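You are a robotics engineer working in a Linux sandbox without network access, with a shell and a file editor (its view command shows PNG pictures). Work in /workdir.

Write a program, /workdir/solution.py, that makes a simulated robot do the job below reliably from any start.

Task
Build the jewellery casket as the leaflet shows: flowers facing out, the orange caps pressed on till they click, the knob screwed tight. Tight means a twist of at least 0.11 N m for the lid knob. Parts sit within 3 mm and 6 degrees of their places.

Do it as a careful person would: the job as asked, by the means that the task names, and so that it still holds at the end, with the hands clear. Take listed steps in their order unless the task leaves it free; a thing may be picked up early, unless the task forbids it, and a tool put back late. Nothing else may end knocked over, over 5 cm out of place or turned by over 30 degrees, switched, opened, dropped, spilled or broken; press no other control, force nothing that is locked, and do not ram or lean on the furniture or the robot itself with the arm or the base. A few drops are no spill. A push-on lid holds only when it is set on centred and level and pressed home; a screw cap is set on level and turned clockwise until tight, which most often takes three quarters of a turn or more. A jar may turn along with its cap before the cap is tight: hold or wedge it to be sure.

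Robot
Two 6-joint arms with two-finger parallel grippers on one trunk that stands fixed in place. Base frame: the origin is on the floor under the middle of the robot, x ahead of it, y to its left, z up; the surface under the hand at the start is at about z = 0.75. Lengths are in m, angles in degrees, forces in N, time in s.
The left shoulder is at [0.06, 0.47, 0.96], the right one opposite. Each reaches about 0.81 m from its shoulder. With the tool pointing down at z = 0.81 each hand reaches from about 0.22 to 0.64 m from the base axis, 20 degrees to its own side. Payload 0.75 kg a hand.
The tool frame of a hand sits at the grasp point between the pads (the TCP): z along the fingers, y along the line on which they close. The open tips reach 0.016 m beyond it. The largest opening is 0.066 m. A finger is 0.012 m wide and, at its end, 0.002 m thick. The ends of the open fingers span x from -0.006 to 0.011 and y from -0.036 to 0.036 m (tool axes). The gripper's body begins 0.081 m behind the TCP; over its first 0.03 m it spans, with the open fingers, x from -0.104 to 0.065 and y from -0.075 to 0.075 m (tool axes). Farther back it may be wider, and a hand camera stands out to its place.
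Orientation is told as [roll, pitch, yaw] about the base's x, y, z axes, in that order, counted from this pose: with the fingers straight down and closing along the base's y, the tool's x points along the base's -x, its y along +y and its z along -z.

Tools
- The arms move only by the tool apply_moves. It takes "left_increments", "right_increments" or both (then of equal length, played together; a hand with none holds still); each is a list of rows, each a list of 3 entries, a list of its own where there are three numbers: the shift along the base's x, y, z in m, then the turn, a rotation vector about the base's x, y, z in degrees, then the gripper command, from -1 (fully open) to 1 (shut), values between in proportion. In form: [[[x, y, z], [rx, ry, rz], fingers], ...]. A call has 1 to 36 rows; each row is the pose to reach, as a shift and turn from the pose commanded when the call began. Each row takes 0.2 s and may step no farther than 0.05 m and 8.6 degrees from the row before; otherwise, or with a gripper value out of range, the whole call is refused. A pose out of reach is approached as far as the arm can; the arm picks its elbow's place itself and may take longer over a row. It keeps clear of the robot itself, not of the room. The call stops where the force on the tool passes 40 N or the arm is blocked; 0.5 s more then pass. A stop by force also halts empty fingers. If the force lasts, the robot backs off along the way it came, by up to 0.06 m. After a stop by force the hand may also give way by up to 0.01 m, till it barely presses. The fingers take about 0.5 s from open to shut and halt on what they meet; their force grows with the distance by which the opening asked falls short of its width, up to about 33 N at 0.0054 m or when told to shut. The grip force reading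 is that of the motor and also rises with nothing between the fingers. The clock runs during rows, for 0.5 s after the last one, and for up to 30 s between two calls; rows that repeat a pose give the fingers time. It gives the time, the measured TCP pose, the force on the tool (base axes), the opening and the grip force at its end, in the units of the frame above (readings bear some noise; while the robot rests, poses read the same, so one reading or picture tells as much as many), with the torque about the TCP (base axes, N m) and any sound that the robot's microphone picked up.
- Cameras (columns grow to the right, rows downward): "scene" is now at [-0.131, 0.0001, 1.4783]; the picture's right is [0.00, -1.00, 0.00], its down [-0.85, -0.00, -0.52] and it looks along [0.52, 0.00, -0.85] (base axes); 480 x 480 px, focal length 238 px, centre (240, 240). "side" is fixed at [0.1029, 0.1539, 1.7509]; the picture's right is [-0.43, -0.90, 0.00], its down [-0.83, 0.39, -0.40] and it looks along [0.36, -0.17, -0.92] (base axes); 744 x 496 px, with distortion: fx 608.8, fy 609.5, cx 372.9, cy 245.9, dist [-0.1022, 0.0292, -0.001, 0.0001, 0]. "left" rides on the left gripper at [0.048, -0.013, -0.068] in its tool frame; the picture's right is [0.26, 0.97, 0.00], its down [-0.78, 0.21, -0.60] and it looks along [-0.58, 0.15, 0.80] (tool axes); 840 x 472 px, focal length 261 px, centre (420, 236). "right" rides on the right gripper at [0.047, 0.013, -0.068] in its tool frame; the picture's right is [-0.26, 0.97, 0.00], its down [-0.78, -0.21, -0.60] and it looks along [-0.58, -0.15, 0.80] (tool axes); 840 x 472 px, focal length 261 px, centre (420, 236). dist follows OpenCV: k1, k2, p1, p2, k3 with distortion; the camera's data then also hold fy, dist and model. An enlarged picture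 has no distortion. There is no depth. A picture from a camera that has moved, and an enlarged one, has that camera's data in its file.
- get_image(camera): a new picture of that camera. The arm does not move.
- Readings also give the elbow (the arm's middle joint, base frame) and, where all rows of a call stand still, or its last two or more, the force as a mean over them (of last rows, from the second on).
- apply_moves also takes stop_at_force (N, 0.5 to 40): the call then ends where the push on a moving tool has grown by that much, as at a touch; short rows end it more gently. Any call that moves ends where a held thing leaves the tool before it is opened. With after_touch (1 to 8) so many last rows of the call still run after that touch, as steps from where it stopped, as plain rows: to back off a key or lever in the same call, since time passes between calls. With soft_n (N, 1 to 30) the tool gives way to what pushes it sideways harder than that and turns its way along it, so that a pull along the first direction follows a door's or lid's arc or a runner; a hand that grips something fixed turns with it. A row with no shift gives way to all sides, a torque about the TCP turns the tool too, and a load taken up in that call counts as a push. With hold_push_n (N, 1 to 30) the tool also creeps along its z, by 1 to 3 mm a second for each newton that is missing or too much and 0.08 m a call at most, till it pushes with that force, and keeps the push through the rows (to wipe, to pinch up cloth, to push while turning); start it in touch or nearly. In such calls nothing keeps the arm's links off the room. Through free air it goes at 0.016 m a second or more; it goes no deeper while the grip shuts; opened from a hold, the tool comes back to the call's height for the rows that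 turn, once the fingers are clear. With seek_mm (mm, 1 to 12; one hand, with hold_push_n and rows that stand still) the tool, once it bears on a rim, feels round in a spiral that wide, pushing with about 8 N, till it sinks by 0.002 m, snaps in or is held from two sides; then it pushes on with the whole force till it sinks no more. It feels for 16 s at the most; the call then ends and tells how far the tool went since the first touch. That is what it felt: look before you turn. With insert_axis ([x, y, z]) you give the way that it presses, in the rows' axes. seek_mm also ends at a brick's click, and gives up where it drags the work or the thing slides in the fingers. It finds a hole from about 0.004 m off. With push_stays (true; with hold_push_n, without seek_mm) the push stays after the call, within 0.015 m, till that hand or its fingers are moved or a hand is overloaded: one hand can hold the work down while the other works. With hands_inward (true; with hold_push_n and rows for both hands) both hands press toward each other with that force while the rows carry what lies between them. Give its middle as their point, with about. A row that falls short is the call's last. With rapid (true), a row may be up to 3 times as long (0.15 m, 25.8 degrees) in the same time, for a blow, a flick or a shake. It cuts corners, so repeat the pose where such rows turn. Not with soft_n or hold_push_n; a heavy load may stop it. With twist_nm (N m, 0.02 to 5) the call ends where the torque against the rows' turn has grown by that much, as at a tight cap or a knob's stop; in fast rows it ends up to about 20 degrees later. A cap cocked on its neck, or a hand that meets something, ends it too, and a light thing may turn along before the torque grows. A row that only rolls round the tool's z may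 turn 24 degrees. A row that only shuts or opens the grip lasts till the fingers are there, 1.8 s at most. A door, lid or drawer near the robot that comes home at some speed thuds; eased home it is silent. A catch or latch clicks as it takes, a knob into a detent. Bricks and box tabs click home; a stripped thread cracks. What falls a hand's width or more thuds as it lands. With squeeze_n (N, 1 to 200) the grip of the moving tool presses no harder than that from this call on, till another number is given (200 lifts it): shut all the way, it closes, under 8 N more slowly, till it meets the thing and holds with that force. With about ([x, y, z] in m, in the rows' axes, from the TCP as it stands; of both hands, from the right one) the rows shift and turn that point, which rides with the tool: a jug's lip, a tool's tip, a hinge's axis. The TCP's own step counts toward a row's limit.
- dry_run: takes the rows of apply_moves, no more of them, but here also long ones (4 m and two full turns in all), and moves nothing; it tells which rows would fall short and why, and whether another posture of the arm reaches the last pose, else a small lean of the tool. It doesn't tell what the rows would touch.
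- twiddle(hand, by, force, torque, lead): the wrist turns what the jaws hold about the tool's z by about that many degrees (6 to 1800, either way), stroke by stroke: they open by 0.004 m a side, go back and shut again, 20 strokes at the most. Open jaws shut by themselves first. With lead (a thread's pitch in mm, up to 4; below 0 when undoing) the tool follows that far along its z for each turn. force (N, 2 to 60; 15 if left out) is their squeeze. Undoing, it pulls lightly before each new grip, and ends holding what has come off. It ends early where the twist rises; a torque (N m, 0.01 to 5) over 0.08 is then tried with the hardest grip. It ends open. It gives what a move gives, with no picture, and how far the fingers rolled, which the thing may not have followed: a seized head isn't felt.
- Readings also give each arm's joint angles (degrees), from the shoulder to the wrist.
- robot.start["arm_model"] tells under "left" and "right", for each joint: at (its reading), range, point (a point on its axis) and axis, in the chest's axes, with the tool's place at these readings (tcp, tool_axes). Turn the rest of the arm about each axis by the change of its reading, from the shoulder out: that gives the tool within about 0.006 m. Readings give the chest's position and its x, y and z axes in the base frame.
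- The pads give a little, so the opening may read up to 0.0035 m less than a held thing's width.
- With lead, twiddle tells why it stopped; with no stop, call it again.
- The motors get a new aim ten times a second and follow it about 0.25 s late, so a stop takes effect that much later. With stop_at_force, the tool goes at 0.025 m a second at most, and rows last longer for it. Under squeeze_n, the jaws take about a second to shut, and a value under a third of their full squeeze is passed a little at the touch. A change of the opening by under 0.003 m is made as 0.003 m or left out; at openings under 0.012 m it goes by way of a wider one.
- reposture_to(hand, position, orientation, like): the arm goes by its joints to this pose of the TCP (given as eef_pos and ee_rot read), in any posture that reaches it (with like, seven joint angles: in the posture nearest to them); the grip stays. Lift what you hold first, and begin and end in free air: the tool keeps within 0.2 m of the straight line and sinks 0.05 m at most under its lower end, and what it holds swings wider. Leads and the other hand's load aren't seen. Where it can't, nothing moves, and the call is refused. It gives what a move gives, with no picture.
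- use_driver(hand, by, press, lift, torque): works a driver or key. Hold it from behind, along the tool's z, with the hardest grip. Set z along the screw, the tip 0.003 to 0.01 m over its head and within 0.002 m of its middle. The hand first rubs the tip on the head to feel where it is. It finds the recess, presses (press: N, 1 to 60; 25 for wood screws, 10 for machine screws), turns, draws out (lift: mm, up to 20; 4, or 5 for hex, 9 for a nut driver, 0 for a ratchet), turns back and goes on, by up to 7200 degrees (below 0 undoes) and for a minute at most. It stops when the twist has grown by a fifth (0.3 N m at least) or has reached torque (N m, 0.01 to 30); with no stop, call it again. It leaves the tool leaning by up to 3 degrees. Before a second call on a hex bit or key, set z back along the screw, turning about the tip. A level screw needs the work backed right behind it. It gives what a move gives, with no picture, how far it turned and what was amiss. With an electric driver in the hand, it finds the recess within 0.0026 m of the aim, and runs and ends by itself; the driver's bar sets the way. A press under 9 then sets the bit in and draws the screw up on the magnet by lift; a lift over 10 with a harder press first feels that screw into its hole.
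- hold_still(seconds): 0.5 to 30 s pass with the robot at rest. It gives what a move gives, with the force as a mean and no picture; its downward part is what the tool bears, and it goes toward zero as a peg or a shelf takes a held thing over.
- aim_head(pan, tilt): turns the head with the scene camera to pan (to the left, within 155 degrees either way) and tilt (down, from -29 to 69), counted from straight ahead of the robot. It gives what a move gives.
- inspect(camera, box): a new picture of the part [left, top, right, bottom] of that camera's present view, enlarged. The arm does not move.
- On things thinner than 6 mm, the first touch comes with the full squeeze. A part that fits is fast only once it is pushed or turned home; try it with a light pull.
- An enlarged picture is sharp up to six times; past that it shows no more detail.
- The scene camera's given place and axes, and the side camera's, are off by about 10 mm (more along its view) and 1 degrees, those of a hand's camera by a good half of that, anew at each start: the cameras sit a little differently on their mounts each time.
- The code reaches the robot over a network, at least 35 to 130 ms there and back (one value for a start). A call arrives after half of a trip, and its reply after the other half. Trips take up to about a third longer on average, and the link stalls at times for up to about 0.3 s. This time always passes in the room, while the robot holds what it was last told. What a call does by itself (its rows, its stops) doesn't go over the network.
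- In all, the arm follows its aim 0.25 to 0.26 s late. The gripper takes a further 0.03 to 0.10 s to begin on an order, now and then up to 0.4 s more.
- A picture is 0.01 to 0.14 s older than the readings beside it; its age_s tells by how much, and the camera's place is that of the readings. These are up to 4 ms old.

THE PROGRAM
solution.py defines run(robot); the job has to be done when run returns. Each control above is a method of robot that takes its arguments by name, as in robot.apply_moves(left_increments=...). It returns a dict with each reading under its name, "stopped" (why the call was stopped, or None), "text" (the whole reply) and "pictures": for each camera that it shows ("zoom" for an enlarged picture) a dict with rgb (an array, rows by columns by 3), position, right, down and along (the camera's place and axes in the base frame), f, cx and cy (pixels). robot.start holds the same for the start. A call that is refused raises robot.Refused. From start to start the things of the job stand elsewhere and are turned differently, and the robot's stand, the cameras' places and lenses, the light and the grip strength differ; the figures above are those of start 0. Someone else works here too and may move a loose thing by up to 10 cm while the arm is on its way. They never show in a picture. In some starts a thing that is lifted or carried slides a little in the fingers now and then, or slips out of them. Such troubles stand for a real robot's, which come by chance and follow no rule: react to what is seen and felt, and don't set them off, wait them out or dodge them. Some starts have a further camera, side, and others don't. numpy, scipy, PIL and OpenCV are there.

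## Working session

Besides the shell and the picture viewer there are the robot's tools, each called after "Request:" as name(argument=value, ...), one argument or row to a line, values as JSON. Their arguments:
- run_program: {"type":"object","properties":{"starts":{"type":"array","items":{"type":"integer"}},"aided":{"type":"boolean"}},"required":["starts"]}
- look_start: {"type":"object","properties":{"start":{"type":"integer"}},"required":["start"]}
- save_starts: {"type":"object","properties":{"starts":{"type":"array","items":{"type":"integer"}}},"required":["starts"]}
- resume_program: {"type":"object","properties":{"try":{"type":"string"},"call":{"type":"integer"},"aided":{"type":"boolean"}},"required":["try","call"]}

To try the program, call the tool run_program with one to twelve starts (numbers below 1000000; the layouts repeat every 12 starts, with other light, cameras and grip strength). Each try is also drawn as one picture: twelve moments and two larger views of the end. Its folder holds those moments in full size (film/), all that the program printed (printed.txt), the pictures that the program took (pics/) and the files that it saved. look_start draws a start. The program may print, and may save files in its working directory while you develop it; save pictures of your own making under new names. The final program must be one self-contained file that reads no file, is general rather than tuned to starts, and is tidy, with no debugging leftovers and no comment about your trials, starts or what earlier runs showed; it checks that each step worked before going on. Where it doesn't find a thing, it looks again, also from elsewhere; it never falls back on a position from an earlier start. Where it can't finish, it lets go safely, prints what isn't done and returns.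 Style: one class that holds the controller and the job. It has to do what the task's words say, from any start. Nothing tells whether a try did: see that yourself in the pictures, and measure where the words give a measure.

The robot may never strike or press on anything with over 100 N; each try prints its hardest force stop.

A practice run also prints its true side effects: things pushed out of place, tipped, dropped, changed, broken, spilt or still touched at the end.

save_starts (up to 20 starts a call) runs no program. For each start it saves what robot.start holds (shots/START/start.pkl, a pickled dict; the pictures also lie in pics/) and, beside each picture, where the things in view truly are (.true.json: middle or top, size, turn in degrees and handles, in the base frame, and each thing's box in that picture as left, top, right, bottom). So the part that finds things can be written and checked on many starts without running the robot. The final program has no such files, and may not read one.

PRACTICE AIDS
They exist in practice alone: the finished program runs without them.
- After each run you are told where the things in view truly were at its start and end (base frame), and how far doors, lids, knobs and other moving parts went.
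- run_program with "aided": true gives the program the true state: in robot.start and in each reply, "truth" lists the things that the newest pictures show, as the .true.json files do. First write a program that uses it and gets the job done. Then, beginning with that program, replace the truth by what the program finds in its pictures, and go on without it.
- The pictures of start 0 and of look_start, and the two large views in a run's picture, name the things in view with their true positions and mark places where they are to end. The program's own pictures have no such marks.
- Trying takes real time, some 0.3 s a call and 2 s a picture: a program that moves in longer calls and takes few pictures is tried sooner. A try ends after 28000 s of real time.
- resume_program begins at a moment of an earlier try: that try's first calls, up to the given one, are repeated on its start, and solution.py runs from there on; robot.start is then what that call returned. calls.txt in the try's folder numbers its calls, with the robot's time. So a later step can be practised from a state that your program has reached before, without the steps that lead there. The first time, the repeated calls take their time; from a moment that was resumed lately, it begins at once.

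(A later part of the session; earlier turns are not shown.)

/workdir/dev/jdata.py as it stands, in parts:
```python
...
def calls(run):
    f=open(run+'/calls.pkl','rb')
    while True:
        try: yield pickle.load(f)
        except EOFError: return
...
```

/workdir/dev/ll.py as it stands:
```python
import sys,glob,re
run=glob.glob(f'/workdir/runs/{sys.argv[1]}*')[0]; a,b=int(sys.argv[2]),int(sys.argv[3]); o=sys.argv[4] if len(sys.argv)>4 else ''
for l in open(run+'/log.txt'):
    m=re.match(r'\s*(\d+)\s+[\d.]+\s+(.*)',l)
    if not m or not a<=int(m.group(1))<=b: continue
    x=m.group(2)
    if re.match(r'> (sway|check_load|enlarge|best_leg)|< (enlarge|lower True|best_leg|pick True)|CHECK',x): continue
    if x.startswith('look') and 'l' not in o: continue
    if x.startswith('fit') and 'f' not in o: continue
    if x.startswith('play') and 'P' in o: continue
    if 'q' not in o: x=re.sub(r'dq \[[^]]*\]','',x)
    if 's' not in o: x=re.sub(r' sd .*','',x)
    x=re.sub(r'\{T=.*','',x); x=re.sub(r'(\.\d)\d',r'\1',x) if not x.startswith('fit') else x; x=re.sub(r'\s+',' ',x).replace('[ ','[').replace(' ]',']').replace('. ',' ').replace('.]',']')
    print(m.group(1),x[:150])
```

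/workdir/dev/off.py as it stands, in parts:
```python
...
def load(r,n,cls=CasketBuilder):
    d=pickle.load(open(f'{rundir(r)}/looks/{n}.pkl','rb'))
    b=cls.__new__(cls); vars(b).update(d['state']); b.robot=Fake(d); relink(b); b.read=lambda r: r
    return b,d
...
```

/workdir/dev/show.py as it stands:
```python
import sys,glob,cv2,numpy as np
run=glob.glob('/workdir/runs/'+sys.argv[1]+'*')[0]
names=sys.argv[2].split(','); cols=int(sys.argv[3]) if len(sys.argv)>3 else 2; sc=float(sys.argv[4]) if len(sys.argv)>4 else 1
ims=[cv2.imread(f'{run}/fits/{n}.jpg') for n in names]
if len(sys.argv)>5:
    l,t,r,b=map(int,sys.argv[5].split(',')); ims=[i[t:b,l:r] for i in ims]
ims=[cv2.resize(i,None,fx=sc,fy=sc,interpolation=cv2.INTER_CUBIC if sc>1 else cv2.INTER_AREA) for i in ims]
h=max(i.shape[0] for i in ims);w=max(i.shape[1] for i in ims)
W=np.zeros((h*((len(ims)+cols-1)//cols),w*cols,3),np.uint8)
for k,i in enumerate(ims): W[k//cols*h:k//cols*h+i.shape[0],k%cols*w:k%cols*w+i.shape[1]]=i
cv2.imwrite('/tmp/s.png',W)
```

```bash
cd /workdir/dev; python3 sl.py 020 0.4; python3 - <<'E'
import pickle,time
for s in (12,21,14,13):
    f=open(f'/workdir/runs/020_start{s}/calls.pkl','rb'); w=[]
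    try:
        while 1: w.append(pickle.load(f)[3]['wall'])
    except EOFError: pass
    print(s,time.strftime('%H:%M',time.gmtime(w[0][0])),time.strftime('%H:%M',time.gmtime(w[-1][1])),round(w[-1][2]),round(sum(b-a for a,b,_ in w)))
E
```

```text
== 020_start12
survey@0 watch@5 watch@10 
[17 37s] long panel: pick@17l set_down@32 STUCK@39 pick@41l slide_in@53 enter@57 ~~~~~~ secure@88 
[90 150s] long panel: pick@90l slide_in@103 enter@106 ~~ secure@131 
[133 207s] short panel: pick@133r set_down@147 STUCK@154 pick@156r slide_in@168 enter@171 ~~~~~~~~~~ STUCK@206 secure@208 
[210 325s] short panel: pick@210r set_down@223 STUCK@230 pick@232l slide_in@247 enter@250 ~~~~~~~~~~ STUCK@288 secure@290 
[292 452s] long divider: pick@292l slide_in@305 enter@308 ~~~ enter@328 (fit 331_2 0.32) ~~~ (fit 343_2 0.28) ~ secure@347 
[349 528s] short divider: pick@349r set_down@362 STUCK@369 pick@371l slide_in@384 (fit 387_4 0.21) (fit 387_5 0.23) (fit 387_6 0.24) <387 SETBACK Setback the short divider is not seen in the hand> set_down@388 STUCK@395 survey@397 
[401 626s] short divider: pick@401l slide_in@413 (fit 416_4 0.34) (fit 416_5 0.29) (fit 416_6 0.33) <416 SETBACK Setback the short divider is not seen in the hand> set_down@417 STUCK@425 survey@427 
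[431 675s] short divider: pick@431l slide_in@445 (fit 448_4 0.31) (fit 448_5 0.34) (fit 448_6 0.37) <448 SETBACK Setback the short divider is not seen in the hand> set_down@449 STUCK@457 survey@459 
[463 726s] short divider: pick@463l slide_in@476 (fit 479_4 0.33) (fit 479_5 0.22) (fit 479_6 0.31) <479 SETBACK Setback the short divider is not seen in the hand> 
!! raise Setback(f'the {name} is not seen in the hand') 
!! casket.Setback: the short divider is not seen in the hand 
!! if self.robot.setbacks > self.patience: self.checkpoint(); raise RuntimeError('too many setbacks') 
!! RuntimeError: too many setbacks
== 020_start13
survey@0 watch@5 watch@9 
[14 26s] long panel: pick@14l slide_in@27 enter@31 ~~ secure@59 
[61 96s] long panel: pick@61l slide_in@74 enter@77 ~ secure@105 
[107 154s] short panel: pick@107r set_down@121 STUCK@128 pick@130l slide_in@143 enter@146 ~~ STUCK@171 secure@173 
[175 258s] short panel: pick@175r set_down@188 STUCK@195 pick@197l slide_in@210 enter@213 ~~ secure@238 
[240 363s] long divider: pick@240l slide_in@252 enter@256 ~ enter@270 (fit 273_2 0.29) ~~ (fit 285_2 0.24) secure@287 
[289 428s] short divider: pick@289r set_down@302 STUCK@310 pick@312l slide_in@325 enter@328 ~~~~~~ enter@354 (fit 357_4 0.38) <357 SETBACK Setback the short divider has slid too far in the fingers> set_down@358 STUCK@364 survey@366 
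[370 558s] short divider: pick@370l slide_in@384 (fit 387_4 0.33) (fit 387_5 0.39) (fit 387_6 0.35) <387 SETBACK Setback the short divider is not seen in the hand> set_down@388 STUCK@395 survey@397 
[401 606s] short divider: pick@401l slide_in@413 (fit 416_4 0.25) <416 SETBACK Setback the short divider has slid too far in the fingers> set_down@417 STUCK@423 survey@425 
[429 651s] short divider: pick@429l (fit 432_2 0.03) <432 SETBACK Setback the short divider is not where it was> 
!! raise Setback(f'the {thing.kind.name} is not where it was') 
!! casket.Setback: the short divider is not where it was 
!! if self.robot.setbacks > self.patience: self.checkpoint(); raise RuntimeError('too many setbacks') 
!! RuntimeError: too many setbacks
== 020_start14
survey@0 watch@5 watch@9 
[14 30s] long panel: pick@14l slide_in@28 enter@32 ~ secure@58 
[60 95s] long panel: pick@60l slide_in@72 enter@75 ~ secure@99 
[101 145s] short panel: pick@101r set_down@114 pick@125l slide_in@138 enter@141 secure@166 
[168 244s] short panel: pick@168r set_down@181 STUCK@188 pick@190l slide_in@204 enter@207 ~~~~~ secure@239 
[241 367s] long divider: pick@241l slide_in@253 enter@256 enter@272 ~~ secure@289 
[291 426s] short divider: pick@291r set_down@304 pick@313l slide_in@326 enter@329 ~ enter@344 ~~ secure@365 
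[367 538s] short divider: pick@367r set_down@380 pick@389l slide_in@402 enter@405 ~~ enter@428 secure@444 
[446 650s] cap: pick@446l press_on@459 set_on@459 ~ <476 SOUND snap> secure@479 
[481 692s] cap: pick@481l replan pick@486l press_on@500 set_on@500 <516 SOUND snap> secure@519 
[521 749s] cap: pick@521l (fit 533_1 0.00) (fit 533_2 0.00) press_on@534 set_on@534 <552 SOUND snap> secure@555 
[557 797s] cap: pick@557r (fit 570_1 0.00) (fit 570_2 0.00) press_on@571 set_on@571 <588 SOUND snap> secure@591 
[593 848s] lid: pick@593l lay_in@607 (fit 610_2 0.00) enter@610 (fit 613_2 0.00) (fit 619_2 0.00) STUCK@620 secure@622 
[624 892s] knob: pick@624r (fit 628_1 0.00) (fit 628_2 0.00) (fit 629_1 0.31) (fit 629_2 0.13) (fit 629_4 0.23) (fit 629_5 0.22) (fit 629_6 0.28) (fit 629_7 0.22) (fit 629_8 0.30) (fit 629_9 0.32) (fit 629_10 0.19) (fit 629_11 0.20) (fit 629_12 0.28) (fit 629_13 0.25) (fit 629_14 0.34) (fit 629_15 0.28) (fit 629_16 0.29) (fit 629_17 0.23) (fit 629_18 0.21) (fit 629_19 0.20) (fit 629_20 0.08) (fit 629_21 0.12) (fit 629_22 0.14) (fit 629_23 0.23) (fit 629_24 0.19) (fit 629_26 0.23) (fit 629_27 0.18) (fit 629_28 0.15) (fit 629_29 0.12) (fit 629_30 0.11) <629 SETBACK Setback the knob is not where it was> survey@630 
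[634 917s] knob: search@634 survey@634 watch@637 watch@640 watch@643 watch@646 watch@649 watch@653 watch@656 watch@659 (fit 662_1 0.00) (fit 662_2 0.00) <662 SETBACK Setback a knob is not found> survey@662 
[666 978s] knob: pick@666r (fit 669_1 0.00) (fit 669_2 0.00) (fit 670_1 0.36) (fit 670_2 0.17) (fit 670_4 0.26) (fit 670_5 0.22) (fit 670_6 0.36) (fit 670_7 0.24) (fit 670_8 0.28) (fit 670_9 0.38) (fit 670_10 0.22) (fit 670_11 0.21) (fit 670_12 0.30) (fit 670_13 0.27) (fit 670_14 0.36) (fit 670_15 0.29) (fit 670_16 0.27) (fit 670_17 0.27) (fit 670_18 0.21) (fit 670_19 0.24) (fit 670_20 0.10) (fit 670_21 0.14) (fit 670_22 0.15) (fit 670_23 0.22) (fit 670_24 0.27) (fit 670_25 0.39) (fit 670_26 0.17) (fit 670_27 0.19) (fit 670_28 0.25) (fit 670_29 0.15) (fit 670_30 0.11) replan pick@670r (fit 673_1 0.00) (fit 673_2 0.00) (fit 674_2 0.26) (fit 674_4 0.25) (fit 674_5 0.38) (fit 674_7 0.37) (fit 674_9 0.27) (fit 674_10 0.29) (fit 674_11 0.33) (fit 674_12 0.33) (fit 674_13 0.36) (fit 674_15 0.36) (fit 674_16 0.29) (fit 674_17 0.30) (fit 674_18 0.29) (fit 674_19 0.22) (fit 674_20 0.29) (fit 674_21 0.24) (fit 674_22 0.17) (fit 674_23 0.29) (fit 674_24 0.32) (fit 674_26 0.33) (fit 674_27 0.32) (fit 674_28 0.19) (fit 674_29 0.21) (fit 674_30 0.16) replan pick@674r (fit 679_1 0.32) (fit 679_2 0.30) (fit 679_4 0.29) (fit 679_5 0.20) (fit 679_6 0.20) (fit 679_7 0.24) (fit 679_8 0.36) (fit 679_10 0.27) (fit 679_11 0.31) (fit 679_12 0.24) (fit 679_13 0.31) (fit 679_14 0.24) (fit 679_15 0.34) (fit 679_16 0.26) (fit 679_17 0.26) (fit 679_18 0.30) (fit 679_19 0.09) (fit 679_20 0.16) (fit 679_21 0.19) (fit 679_22 0.23) (fit 679_23 0.21) (fit 679_24 0.20) (fit 679_26 0.31) (fit 679_27 0.13) (fit 679_28 0.19) (fit 679_29 0.25) (fit 679_30 0.17) <679 SETBACK Setback the knob is not where it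 was> survey@680 
[684 1020s] knob: pick@684r (fit 687_1 0.00) (fit 687_2 0.00) (fit 688_2 0.22) (fit 688_4 0.24) (fit 688_5 0.33) (fit 688_7 0.36) (fit 688_10 0.33) (fit 688_11 0.36) (fit 688_12 0.37) (fit 688_16 0.37) (fit 688_17 0.37) (fit 688_18 0.30) (fit 688_19 0.28) (fit 688_20 0.15) (fit 688_21 0.18) (fit 688_22 0.19) (fit 688_23 0.20) (fit 688_24 0.30) (fit 688_26 0.31) (fit 688_27 0.28) (fit 688_28 0.13) (fit 688_29 0.18) (fit 688_30 0.15) replan pick@688r (fit 692_2 0.26) (fit 692_4 0.27) (fit 692_5 0.39) (fit 692_7 0.38) (fit 692_8 0.30) (fit 692_9 0.31) (fit 692_10 0.32) (fit 692_11 0.35) (fit 692_12 0.36) (fit 692_13 0.39) (fit 692_15 0.37) (fit 692_16 0.33) (fit 692_17 0.33) (fit 692_18 0.33) (fit 692_19 0.22) (fit 692_20 0.30) (fit 692_21 0.23) (fit 692_22 0.13) (fit 692_23 0.33) (fit 692_24 0.34) (fit 692_26 0.34) (fit 692_27 0.30) (fit 692_28 0.18) (fit 692_29 0.25) (fit 692_30 0.28) replan pick@692r (fit 696_19 0.33) (fit 696_20 0.32) (fit 696_21 0.36) (fit 696_29 0.39) replan pick@696r (fit 701_6 0.32) (fit 701_7 0.31) (fit 701_9 0.38) (fit 701_10 0.36) (fit 701_18 0.26) (fit 701_19 0.30) (fit 701_20 0.29) (fit 701_22 0.28) (fit 701_23 0.26) (fit 701_24 0.23) (fit 701_25 0.38) (fit 701_26 0.31) (fit 701_27 0.29) (fit 701_28 0.29) (fit 701_29 0.32) (fit 701_30 0.27) replan pick@701r (fit 706_5 0.35) (fit 706_6 0.23) (fit 706_10 0.33) (fit 706_18 0.35) (fit 706_20 0.32) (fit 706_21 0.34) (fit 706_22 0.29) (fit 706_23 0.30) (fit 706_24 0.36) (fit 706_25 0.35) (fit 706_26 0.28) (fit 706_27 0.33) (fit 706_28 0.27) (fit 706_29 0.28) (fit 706_30 0.33) replan pick@706r (fit 711_8 0.37) (fit 711_9 0.34) (fit 711_18 0.32) (fit 711_19 0.31) (fit 711_20 0.35) (fit 711_22 0.29) (fit 711_23 0.28) (fit 711_24 0.35) (fit 711_25 0.27) (fit 711_27 0.37) (fit 711_28 0.31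) (fit 711_29 0.34) (fit 711_30 0.24) replan pick@711r (fit 715_1 0.00) (fit 715_2 0.00) (fit 716_2 0.25) (fit 716_4 0.27) (fit 716_5 0.33) (fit 716_7 0.33) (fit 716_10 0.33) (fit 716_11 0.34) (fit 716_12 0.36) (fit 716_13 0.39) (fit 716_15 0.38) (fit 716_16 0.35) (fit 716_17 0.34) (fit 716_18 0.31) (fit 716_19 0.34) (fit 716_20 0.20) (fit 716_21 0.21) (fit 716_22 0.16) (fit 716_23 0.27) (fit 716_26 0.32) (fit 716_27 0.25) (fit 716_28 0.24) (fit 716_29 0.21) (fit 716_30 0.25) replan pick@716r (fit 719_1 0.00) (fit 719_2 0.00) (fit 720_2 0.23) (fit 720_4 0.20) (fit 720_5 0.35) (fit 720_7 0.36) (fit 720_8 0.25) (fit 720_9 0.35) (fit 720_10 0.33) (fit 720_11 0.34) (fit 720_12 0.35) (fit 720_15 0.39) (fit 720_16 0.31) (fit 720_17 0.34) (fit 720_18 0.31) (fit 720_19 0.35) (fit 720_20 0.23) (fit 720_21 0.19) (fit 720_22 0.19) (fit 720_23 0.27) (fit 720_24 0.31) (fit 720_26 0.33) (fit 720_27 0.26) (fit 720_28 0.14) (fit 720_29 0.19) (fit 720_30 0.19) (fit 723_1 0.00) (fit 723_2 0.00) set_on@731 (fit 736_1 0.19) (fit 736_2 0.33) (fit 736_3 0.35) <736 SETBACK Setback the knob is not seen in the hand> 
!! raise Setback(f'the {name} is not seen in the hand') 
!! casket.Setback: the knob is not seen in the hand 
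!! if self.robot.setbacks > self.patience: self.checkpoint(); raise RuntimeError('too many setbacks') 
!! RuntimeError: too many setbacks
== 020_start21
survey@0 watch@5 watch@9 
[14 27s] long panel: pick@14l set_down@27 STUCK@35 pick@37r slide_in@50 enter@53 ~~~~~~~ STUCK@76 <76 SETBACK Setback the long panel is stuck> set_down@77 STUCK@83 survey@85 
[89 154s] long panel: pick@89l (fit 95_2 0.38) <95 SETBACK Setback the long panel is not where it was> survey@96 (fit 101_1 0.35) (fit 103_1 0.34) 
[104 175s] long panel: pick@104l set_down@116 STUCK@122 pick@124r slide_in@137 enter@141 ~~~~~~~ STUCK@169 <169 SETBACK Setback the long panel is stuck> set_down@170 STUCK@178 survey@180 
[184 320s] long panel: pick@184r slide_in@196 enter@200 ~~~~~~~~~~ STUCK@231 <231 SETBACK Setback the long panel is stuck> 
!! raise Setback(f'the {kind.name} is stuck') 
!! casket.Setback: the long panel is stuck 
!! if self.robot.setbacks > self.patience: self.checkpoint(); raise RuntimeError('too many setbacks') 
!! RuntimeError: too many setbacks
12 03:07 03:23 37 904
21 03:07 03:15 27 473
14 03:07 03:31 73 1339
13 03:07 03:21 32 793
```

```bash
cd /workdir/dev; python3 ll.py 020_start12 371 388 f; python3 show.py 020_start12 380_2,382_2,387_3,387_4 2 1 || ls ../runs/020_start12/fits | grep '^38'
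```

```text
371 play 6 at [-163.9 -105.9 88.1] miss [0.4 0.2 1.9] [0.1 -0.0 -0.0] F [-1 0 -4] gap 18.8
371 > pick {thing=short divider arm=left grip=T[0 19.0 47.1 113.4 113.4 -25.1] to=T[-0.4 -24.4 10 0 -0 89.5] drop=0 cost=4.3 girth=5 seat=T[0 -25 10 0 -0 
372 play 28 at [-301.0 -604.1 282.5] miss [1.2 -1.9 0.5] [-0.0 0.1 0.0] F [4 -1 2] gap 18.8
373 play 31 at [-163.1 -77.2 92.3] miss [1.0 -1.5 0.2] [-0.0 0.1 0.2] F [-6 8 1] gap 65.7
373 > locate left short divider
375 fit1 share 0.79 n 329 d [0.23 1.07 -3.54 0.13 0.28 -0.04]
375 fit2 share 0.98 n 188 d [-0.79 0.12 0.1 -0.03 0.38 0.09]
376 play 4 at [-164.4 -76.5 71.3] miss [0.3 -0.8 0.1] [-0.0 -0.2 -0.0] F [-1 1 1] gap 28.6
378 fit1 share 0.69 n 267 d [0.12 0.19 0.23 0 0.06 0.04]
378 fit2 share 0.86 n 179 d [0.02 0.21 0.3 -0.01 -0.13 0.04]
379 play 3 at [-164.8 -76.2 56.8] miss [0.0 -0.8 1.3] [0.0 0.1 -0.2] F [1 -0 3] gap 18.6
379 > settle left T[-164.8 -75.4 47.4 113.3 113.6 -25.4] speed=4
380 play 4 at [-165.4 -75.9 47.3] miss [-0.5 -0.5 -0.1] [-0.0 0.1 -0.2] F [1 -0 2] gap 18.6
383 fit1 share 0.59 n 183 d [0.09 0.51 0.42 0.07 0.04 0.02]
383 fit2 share 0.64 n 94 d [0.83 -0.34 0.01 -0 -0.59 0.41]
383 > raise_load left
384 play 5 at [-164.8 -95.0 31.0] miss [-0.6 -0.1 2.6] [0.1 0.0 -0.1] F [2 -1 -3] gap 3.8
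384 > slide_in left T[0 -25 10 0 -0 90]
385 play 25 at [3.3 -22.5 88.4] miss [2.6 1.8 2.9] [-0.0 -0.3 0.2] F [-7 7 0] gap 3.8
385 > see_load left True
387 fit1 share 0.76 n 800 d [0.1 -2.03 0.74 -0.31 -0.05 -0.23]
387 fit2 share 0.45 n 131 d [-0.24 -0.02 0.01 0 -0.01 -0.18]
387 fit3 share 0.92 n 216 d [0.15 0.01 -0.05 -0.05 -0.38 0.01]
387 fit4 share 0.21 n 20 d [2.31 0.54 -0.14 0.67 -2.44 5.57]
387 fit5 share 0.23 n 26 d [1.28 12.46 1.01 23 -1.55 5.97]
387 fit6 share 0.24 n 19 d [-0.71 1.19 8.31 9.07 2.92 5.91]
387 < see_load False
387 SETBACK Setback the short divider is not seen in the hand
387 > withdraw left
387 > raise_load left
388 play 5 at [4.3 -21.7 119.4] miss [0.9 -0.6 3.9] [-0.0 0.0 0.0] F [0 0 -3] gap 3.8
388 > set_down left T[-105 -95 0 0 0 30]
383_1.jpg
383_2.jpg
387_1.jpg
387_2.jpg
387_3.jpg
387_4.jpg
387_5.jpg
387_6.jpg[ WARN:0@0.009] global loadsave.cpp:275 findDecoder imread_('/workdir/runs/020_start12/fits/380_2.jpg'): can't open/read file: check file path/integrity
[ WARN:0@0.009] global loadsave.cpp:275 findDecoder imread_('/workdir/runs/020_start12/fits/382_2.jpg'): can't open/read file: check file path/integrity
Traceback (most recent call last):
  File "/workdir/dev/show.py", line 7, in <module>
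    ims=[cv2.resize(i,None,fx=sc,fy=sc,interpolation=cv2.INTER_CUBIC if sc>1 else cv2.INTER_AREA) for i in ims]
         ~~~~~~~~~~^^^^^^^^^^^^^^^^^^^^^^^^^^^^^^^^^^^^^^^^^^^^^^^^^^^^^^^^^^^^^^^^^^^^^^^^^^^^^^
cv2.error: OpenCV(4.12.0) /io/opencv/modules/imgproc/src/resize.cpp:4208: error: (-215:Assertion failed) !ssize.empty() in function 'resize'
```

```bash
cd /workdir/dev; python3 show.py 020_start12 383_2,387_3,387_4,416_4 2 1
```

```text
(no output)
```

View /tmp/s.png

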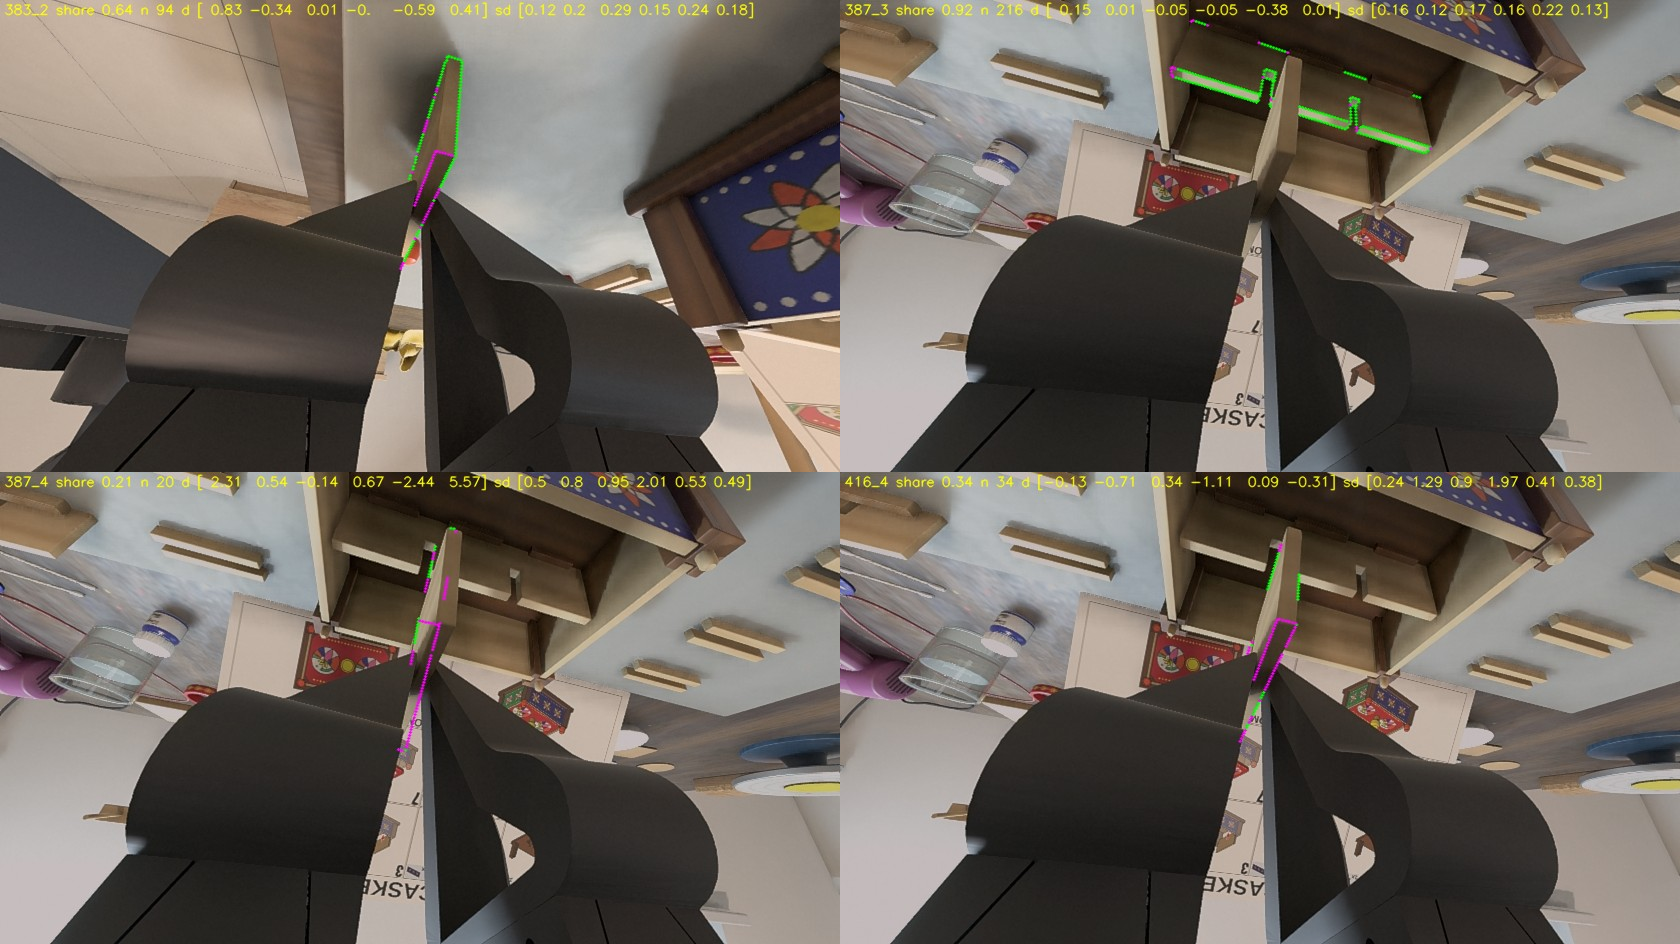

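```bash
cd /workdir/dev; python3 ll.py 020_start13 325 358 f | cut -c1-130; python3 show.py 020_start13 328_4,331_4,353_4,357_5 2 1
```

```text
325 play 5 at [-164.0 -130.0 27.2] miss [0.8 -0.0 -0.5] [0.1 0.0 0.2] F [-0 0 -4] gap 4.0
325 > slide_in left T[-0 -25 10 0 0 90]
326 play 22 at [2.9 -25.9 87.8] miss [0.9 0.1 2.3] [-0.1 -0.1 0.1] F [-3 2 2] gap 4.0
326 > see_load left True
328 fit1 share 0.83 n 1031 d [0.04 -1.51 -0.99 -0.28 0.21 -0.05]
328 fit2 share 0.56 n 187 d [0.14 -0.08 0.07 0 0.02 -0.08]
328 fit3 share 0.95 n 182 d [0.34 0 -0.12 0.16 0.06 0.1]
328 fit4 share 0.47 n 60 d [-0.15 0.32 0.16 0.14 0.15 -0.18]
328 < see_load True
328 > enter left T[-0 -25 10 0 0 90] T[0 -1.4 52.5 -1.8 0 0] [0.8,0.8] 
329 play 5 at [3.8 -26.2 70.1] miss [1.7 -0.0 0.6] [0.0 -0.3 0.1] F [-6 4 0] gap 4.0
329 > see_load left True
331 fit1 share 0.84 n 1040 d [-0.17 -0.3 -0.01 -0.01 0.04 0.02]
331 fit2 share 0.53 n 164 d [0.01 -0.08 0.03 -0 0.02 -0.01]
331 fit3 share 0.89 n 184 d [-0.07 0.01 -0.04 0.07 -0.03 -0]
331 fit4 share 0.56 n 75 d [0.09 0.25 0.12 0.38 -0.21 0.12]
331 < see_load True
331 > line_up left T[2.2 -26.1 62.5 -1.4 -1.4 90.2] [[0 46.4 0],[-0 -46.4 -0]] 2 [0.8,0.8]
332 play 3 at [2.3 -26.0 67.0] miss [0.1 0.1 1.3] [-0.1 0.0 0.1] F [11 -9 -0] gap 4.0
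333 play 2 at [1.7 -26.5 64.8] miss [-0.4 -0.3 0.3] [0 0.0 -0.0] F [-2 1 1] gap 4.0
333 > lower left T[2.2 -26.1 60.5 -1.4 -1.4 90.2] 
334 play 2 at [1.2 -26.5 63.2] miss [-0.9 -0.3 0.4] [0.1 0.1 -0.0] F [-1 1 2] gap 4.0
335 play 2 at [2.4 -25.7 62.0] miss [0.2 0.4 0.7] [-0.0 -0.0 0.1] F [4 -4 1] gap 4.0
336 play 2 at [3.9 -27.3 62.1] miss [1.7 -1.1 1.9] [-0.3 -0.3 0] F [1 -1 2] gap 4.0
337 play 11 at [3.2 -25.3 61.2] miss [1.0 0.8 1.0] [-0.0 -0.1 0.1] F [5 -4 0] gap 4.0
337 > lower left T[0.2 -26.2 56.5 -1.4 -1.4 90.2] 
338 play 3 at [-0.5 -27.4 59.4] miss [-0.7 -1.2 0.0] [-0.1 -0.0 0.1] F [11 -10 -0] gap 4.0
339 play 2 at [3.0 -26.4 59.1] miss [2.8 -0.2 1.5] [-0.2 -0.3 0.0] F [-9 9 1] gap 4.0
340 play 11 at [1.0 -24.5 57.1] miss [0.8 1.6 -0.2] [0.0 0.2 0.2] F [-1 -1 1] gap 4.0
340 > see_load left True
342 fit1 share 0.83 n 1045 d [0.02 0.1 -0.12 0 0.02 0.01]
342 fit2 share 0.54 n 177 d [0 -0.01 0 -0.01 0.01 -0]
342 fit3 share 0.89 n 186 d [-0 -0.04 -0.02 0.04 0.04 -0.04]
342 fit4 share 0.55 n 72 d [0.03 0.44 -0.08 -0.06 0.21 0.12]
342 < see_load True
342 > line_up left T[0.7 -26.1 52 0 0 90.2] [[0 0 0]] 2 0.4
343 play 2 at [1.6 -25.9 59.0] miss [0.9 0.2 4.9] [-0.1 -0.5 0.2] F [-10 8 2] gap 4.0
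344 play 2 at [2.1 -26.8 59.2] miss [1.4 -0.7 4.2] [-0.1 -0.3 0.0] F [-10 10 2] gap 4.0
345 play 3 at [0.8 -26.7 54.9] miss [0.1 -0.5 -0.1] [-0.0 -0.2 -0.0] F [9 -8 3] gap 4.0
345 > lower left T[0.7 -26.1 48 0 0 90.2] 
346 play 2 at [0.9 -27.0 54.9] miss [0.2 -0.9 1.9] [-0.2 -0.2 0.0] F [-6 5 2] gap 4.0
347 play 11 at [1.5 -27.7 54.0] miss [0.8 -1.5 1.1] [-0.2 -0.2 -0.1] F [3 -3 5] gap 4.0
348 play 2 at [0.4 -26.3 51.2] miss [-0.2 -0.1 -0.8] [0.0 -0.1 -0.1] F [7 -8 3] gap 4.0
349 play 2 at [0.5 -26.8 51.1] miss [-0.1 -0.6 1.9] [-0.0 -0.2 -0.1] F [-6 4 2] gap 4.0
350 play 11 at [3.0 -27.0 51] miss [2.3 -0.9 1.8] [-0.3 -0.1 0.1] F [-2 2 4] gap 4.0
351 play 11 at [-1.3 -26.5 50.5] miss [-2.0 -0.3 1.5] [-0.2 0.2 0.1] F [7 -6 -2] gap 4.0
352 play 11 at [-2.3 -27.7 46.1] miss [-3.0 -1.5 -2.4] [0.0 0.3 0.2] F [-6 6 1] gap 4.0
352 > lower left T[0.7 -26.1 41 0 0 90.2] 
353 play 4 at [-2.1 -28.0 41.7] miss [-2.8 -1.9 0.6] [-0.0 0.3 0.0] F [-3 -1 6] gap 4.0
354 play 3 at [-2.2 -27.9 41.5] miss [-2.9 -1.7 0.8] [-0.0 0.3 -0.1] F [-0 -2 1] gap 4.0
354 > enter left T[-0 -25 10 0 0 90] T[0 0 21 0 0 0] [0.3,0.3] 
355 play 2 at [-2.1 -27.9 40.6] miss [-2.8 -1.8 2.6] [-0.1 0.3 0.0] F [-5 0 7] gap 4.0
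355 > see_load left True
357 fit1 share 0.76 n 955 d [0.13 0.16 0.32 0.02 0.02 0.08]
357 fit2 share 0.59 n 218 d [0.3 -0.02 0.02 -0 0.01 0.36]
357 fit3 share 0.88 n 117 d [0.25 0.8 -0.01 -0.03 0.2 0.15]
357 fit4 share 0.38 n 52 d [0.65 -0.44 0.61 -2.08 -0.22 1.1]
357 fit5 share 0.51 n 46 d [0.77 -3.4 13.92 5.08 -3.85 2.72]
357 < see_load True
357 SETBACK Setback the short divider has slid too far in the fingers
357 > withdraw left
357 > raise_load left
358 play 6 at [1.9 -26.5 86.0] miss [0.5 0.5 0.5] [0.2 0.1 0.2] F [-1 1 -4] gap 4.0
358 > set_down left T[-135 -165 0 0 0 60][ WARN:0@0.011] global loadsave.cpp:275 findDecoder imread_('/workdir/runs/020_start13/fits/353_4.jpg'): can't open/read file: check file path/integrity
Traceback (most recent call last):
  File "/workdir/dev/show.py", line 7, in <module>
    ims=[cv2.resize(i,None,fx=sc,fy=sc,interpolation=cv2.INTER_CUBIC if sc>1 else cv2.INTER_AREA) for i in ims]
         ~~~~~~~~~~^^^^^^^^^^^^^^^^^^^^^^^^^^^^^^^^^^^^^^^^^^^^^^^^^^^^^^^^^^^^^^^^^^^^^^^^^^^^^^
cv2.error: OpenCV(4.12.0) /io/opencv/modules/imgproc/src/resize.cpp:4208: error: (-215:Assertion failed) !ssize.empty() in function 'resize'
```

View /tmp/s.png

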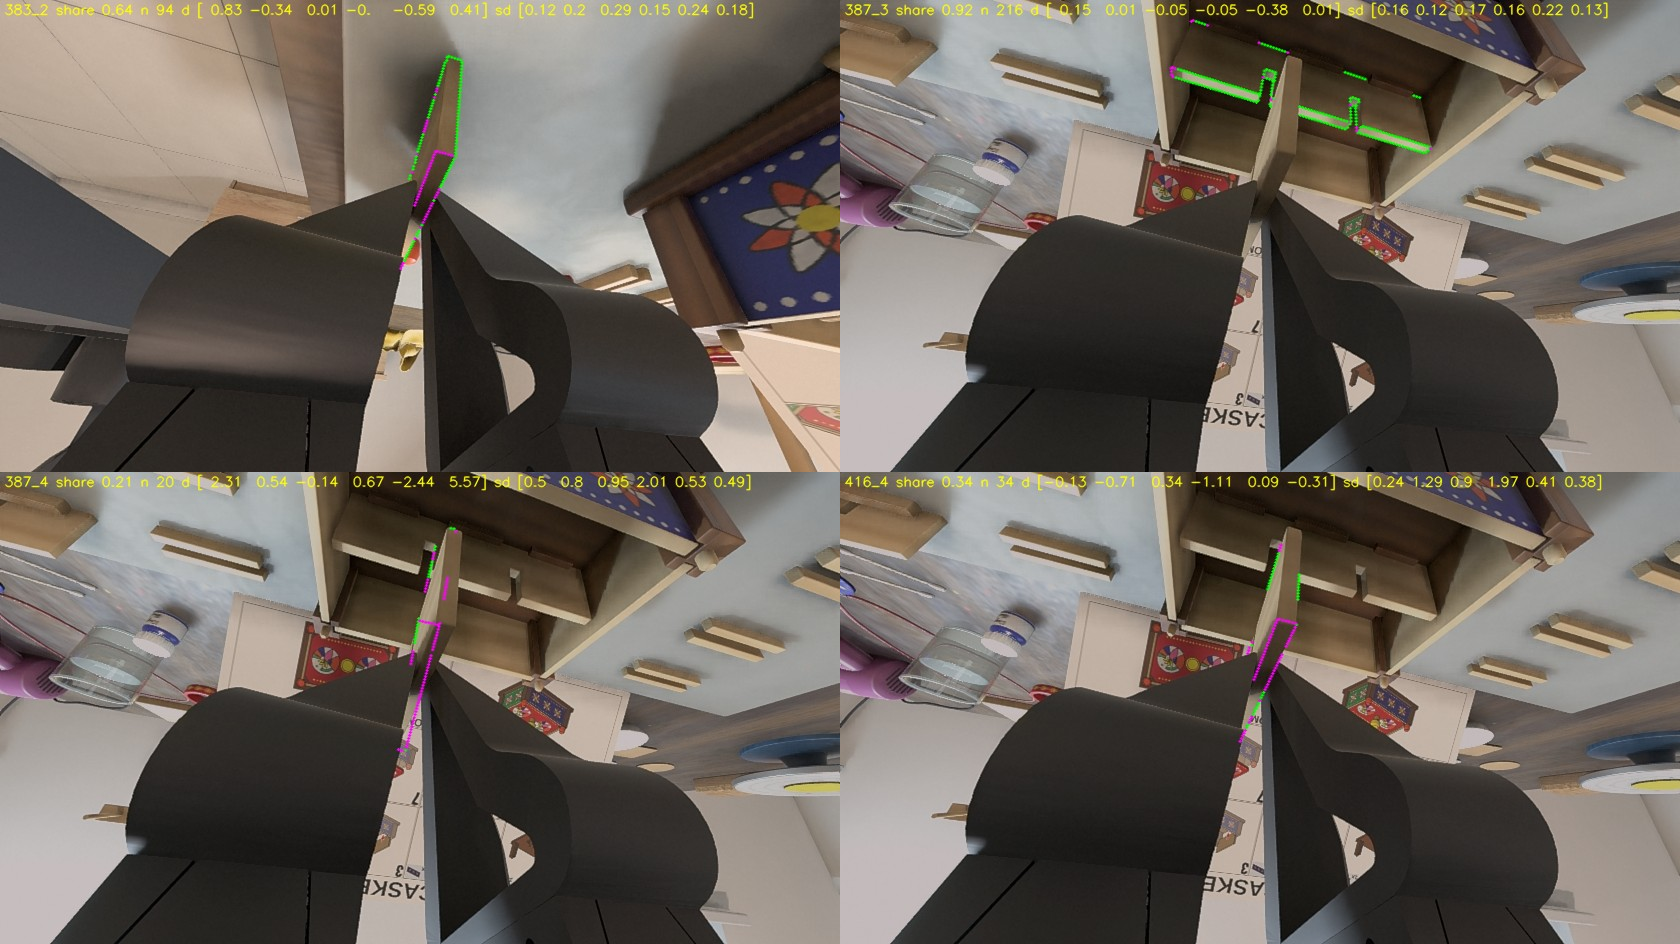

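```bash
cd /workdir/dev; python3 show.py 020_start13 331_4,342_4,357_4,357_5 2 1.6 150,0,700,330; python3 - <<'E'
import pickle
f=open('/workdir/runs/020_start13/calls.pkl','rb')
while 1:
    n,name,kw,r=pickle.load(f)
    if n in (328,342,357):
        for t in r['truth']:
            if 'divider' in t['name'] or 'frame' in t['name']: print(n,{k:v for k,v in t.items() if k not in('box',)})
    if n>357: break
E
```

```text
328 {'name': 'long divider', 'centre': [0.537, 0.098, 0.789], 'size': [0.143, 0.005, 0.042], 'yaw': 90.0, 'tilt': 0, 'foot_top_z': [0.768, 0.81]}
328 {'name': 'short divider', 'centre': [0.606, -0.2, 0.779], 'size': [0.093, 0.005, 0.042], 'yaw': -90.0, 'tilt': 0, 'foot_top_z': [0.758, 0.8]}
328 {'name': 'short divider', 'centre': [0.538, 0.075, 0.868], 'size': [0.093, 0.005, 0.042], 'yaw': 1.0, 'tilt': 3, 'foot_top_z': [0.844, 0.891]}
328 {'name': 'casket frame', 'centre': [0.536, 0.099, 0.792], 'size': [0.174, 0.124, 0.069], 'yaw': -90.0, 'tilt': 0, 'foot_top_z': [0.758, 0.827]}
342 {'name': 'long divider', 'centre': [0.537, 0.098, 0.789], 'size': [0.143, 0.005, 0.042], 'yaw': 90.0, 'tilt': 0, 'foot_top_z': [0.768, 0.81]}
342 {'name': 'short divider', 'centre': [0.606, -0.2, 0.779], 'size': [0.093, 0.005, 0.042], 'yaw': -90.0, 'tilt': 0, 'foot_top_z': [0.758, 0.8]}
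342 {'name': 'short divider', 'centre': [0.537, 0.075, 0.836], 'size': [0.093, 0.005, 0.042], 'yaw': 1.0, 'tilt': 3, 'foot_top_z': [0.813, 0.86]}
342 {'name': 'casket frame', 'centre': [0.536, 0.099, 0.792], 'size': [0.174, 0.124, 0.069], 'yaw': -90.0, 'tilt': 0, 'foot_top_z': [0.758, 0.827]}
357 {'name': 'long divider', 'centre': [0.537, 0.098, 0.789], 'size': [0.143, 0.005, 0.042], 'yaw': 91.0, 'tilt': 0, 'foot_top_z': [0.768, 0.81]}
357 {'name': 'short divider', 'centre': [0.606, -0.2, 0.779], 'size': [0.093, 0.005, 0.042], 'yaw': -90.0, 'tilt': 0, 'foot_top_z': [0.758, 0.8]}
357 {'name': 'short divider', 'centre': [0.536, 0.072, 0.823], 'size': [0.093, 0.005, 0.042], 'yaw': 1.0, 'tilt': 10, 'foot_top_z': [0.794, 0.851]}
357 {'name': 'casket frame', 'centre': [0.537, 0.099, 0.793], 'size': [0.174, 0.124, 0.069], 'yaw': -89.0, 'tilt': 0, 'foot_top_z': [0.758, 0.827]}
```

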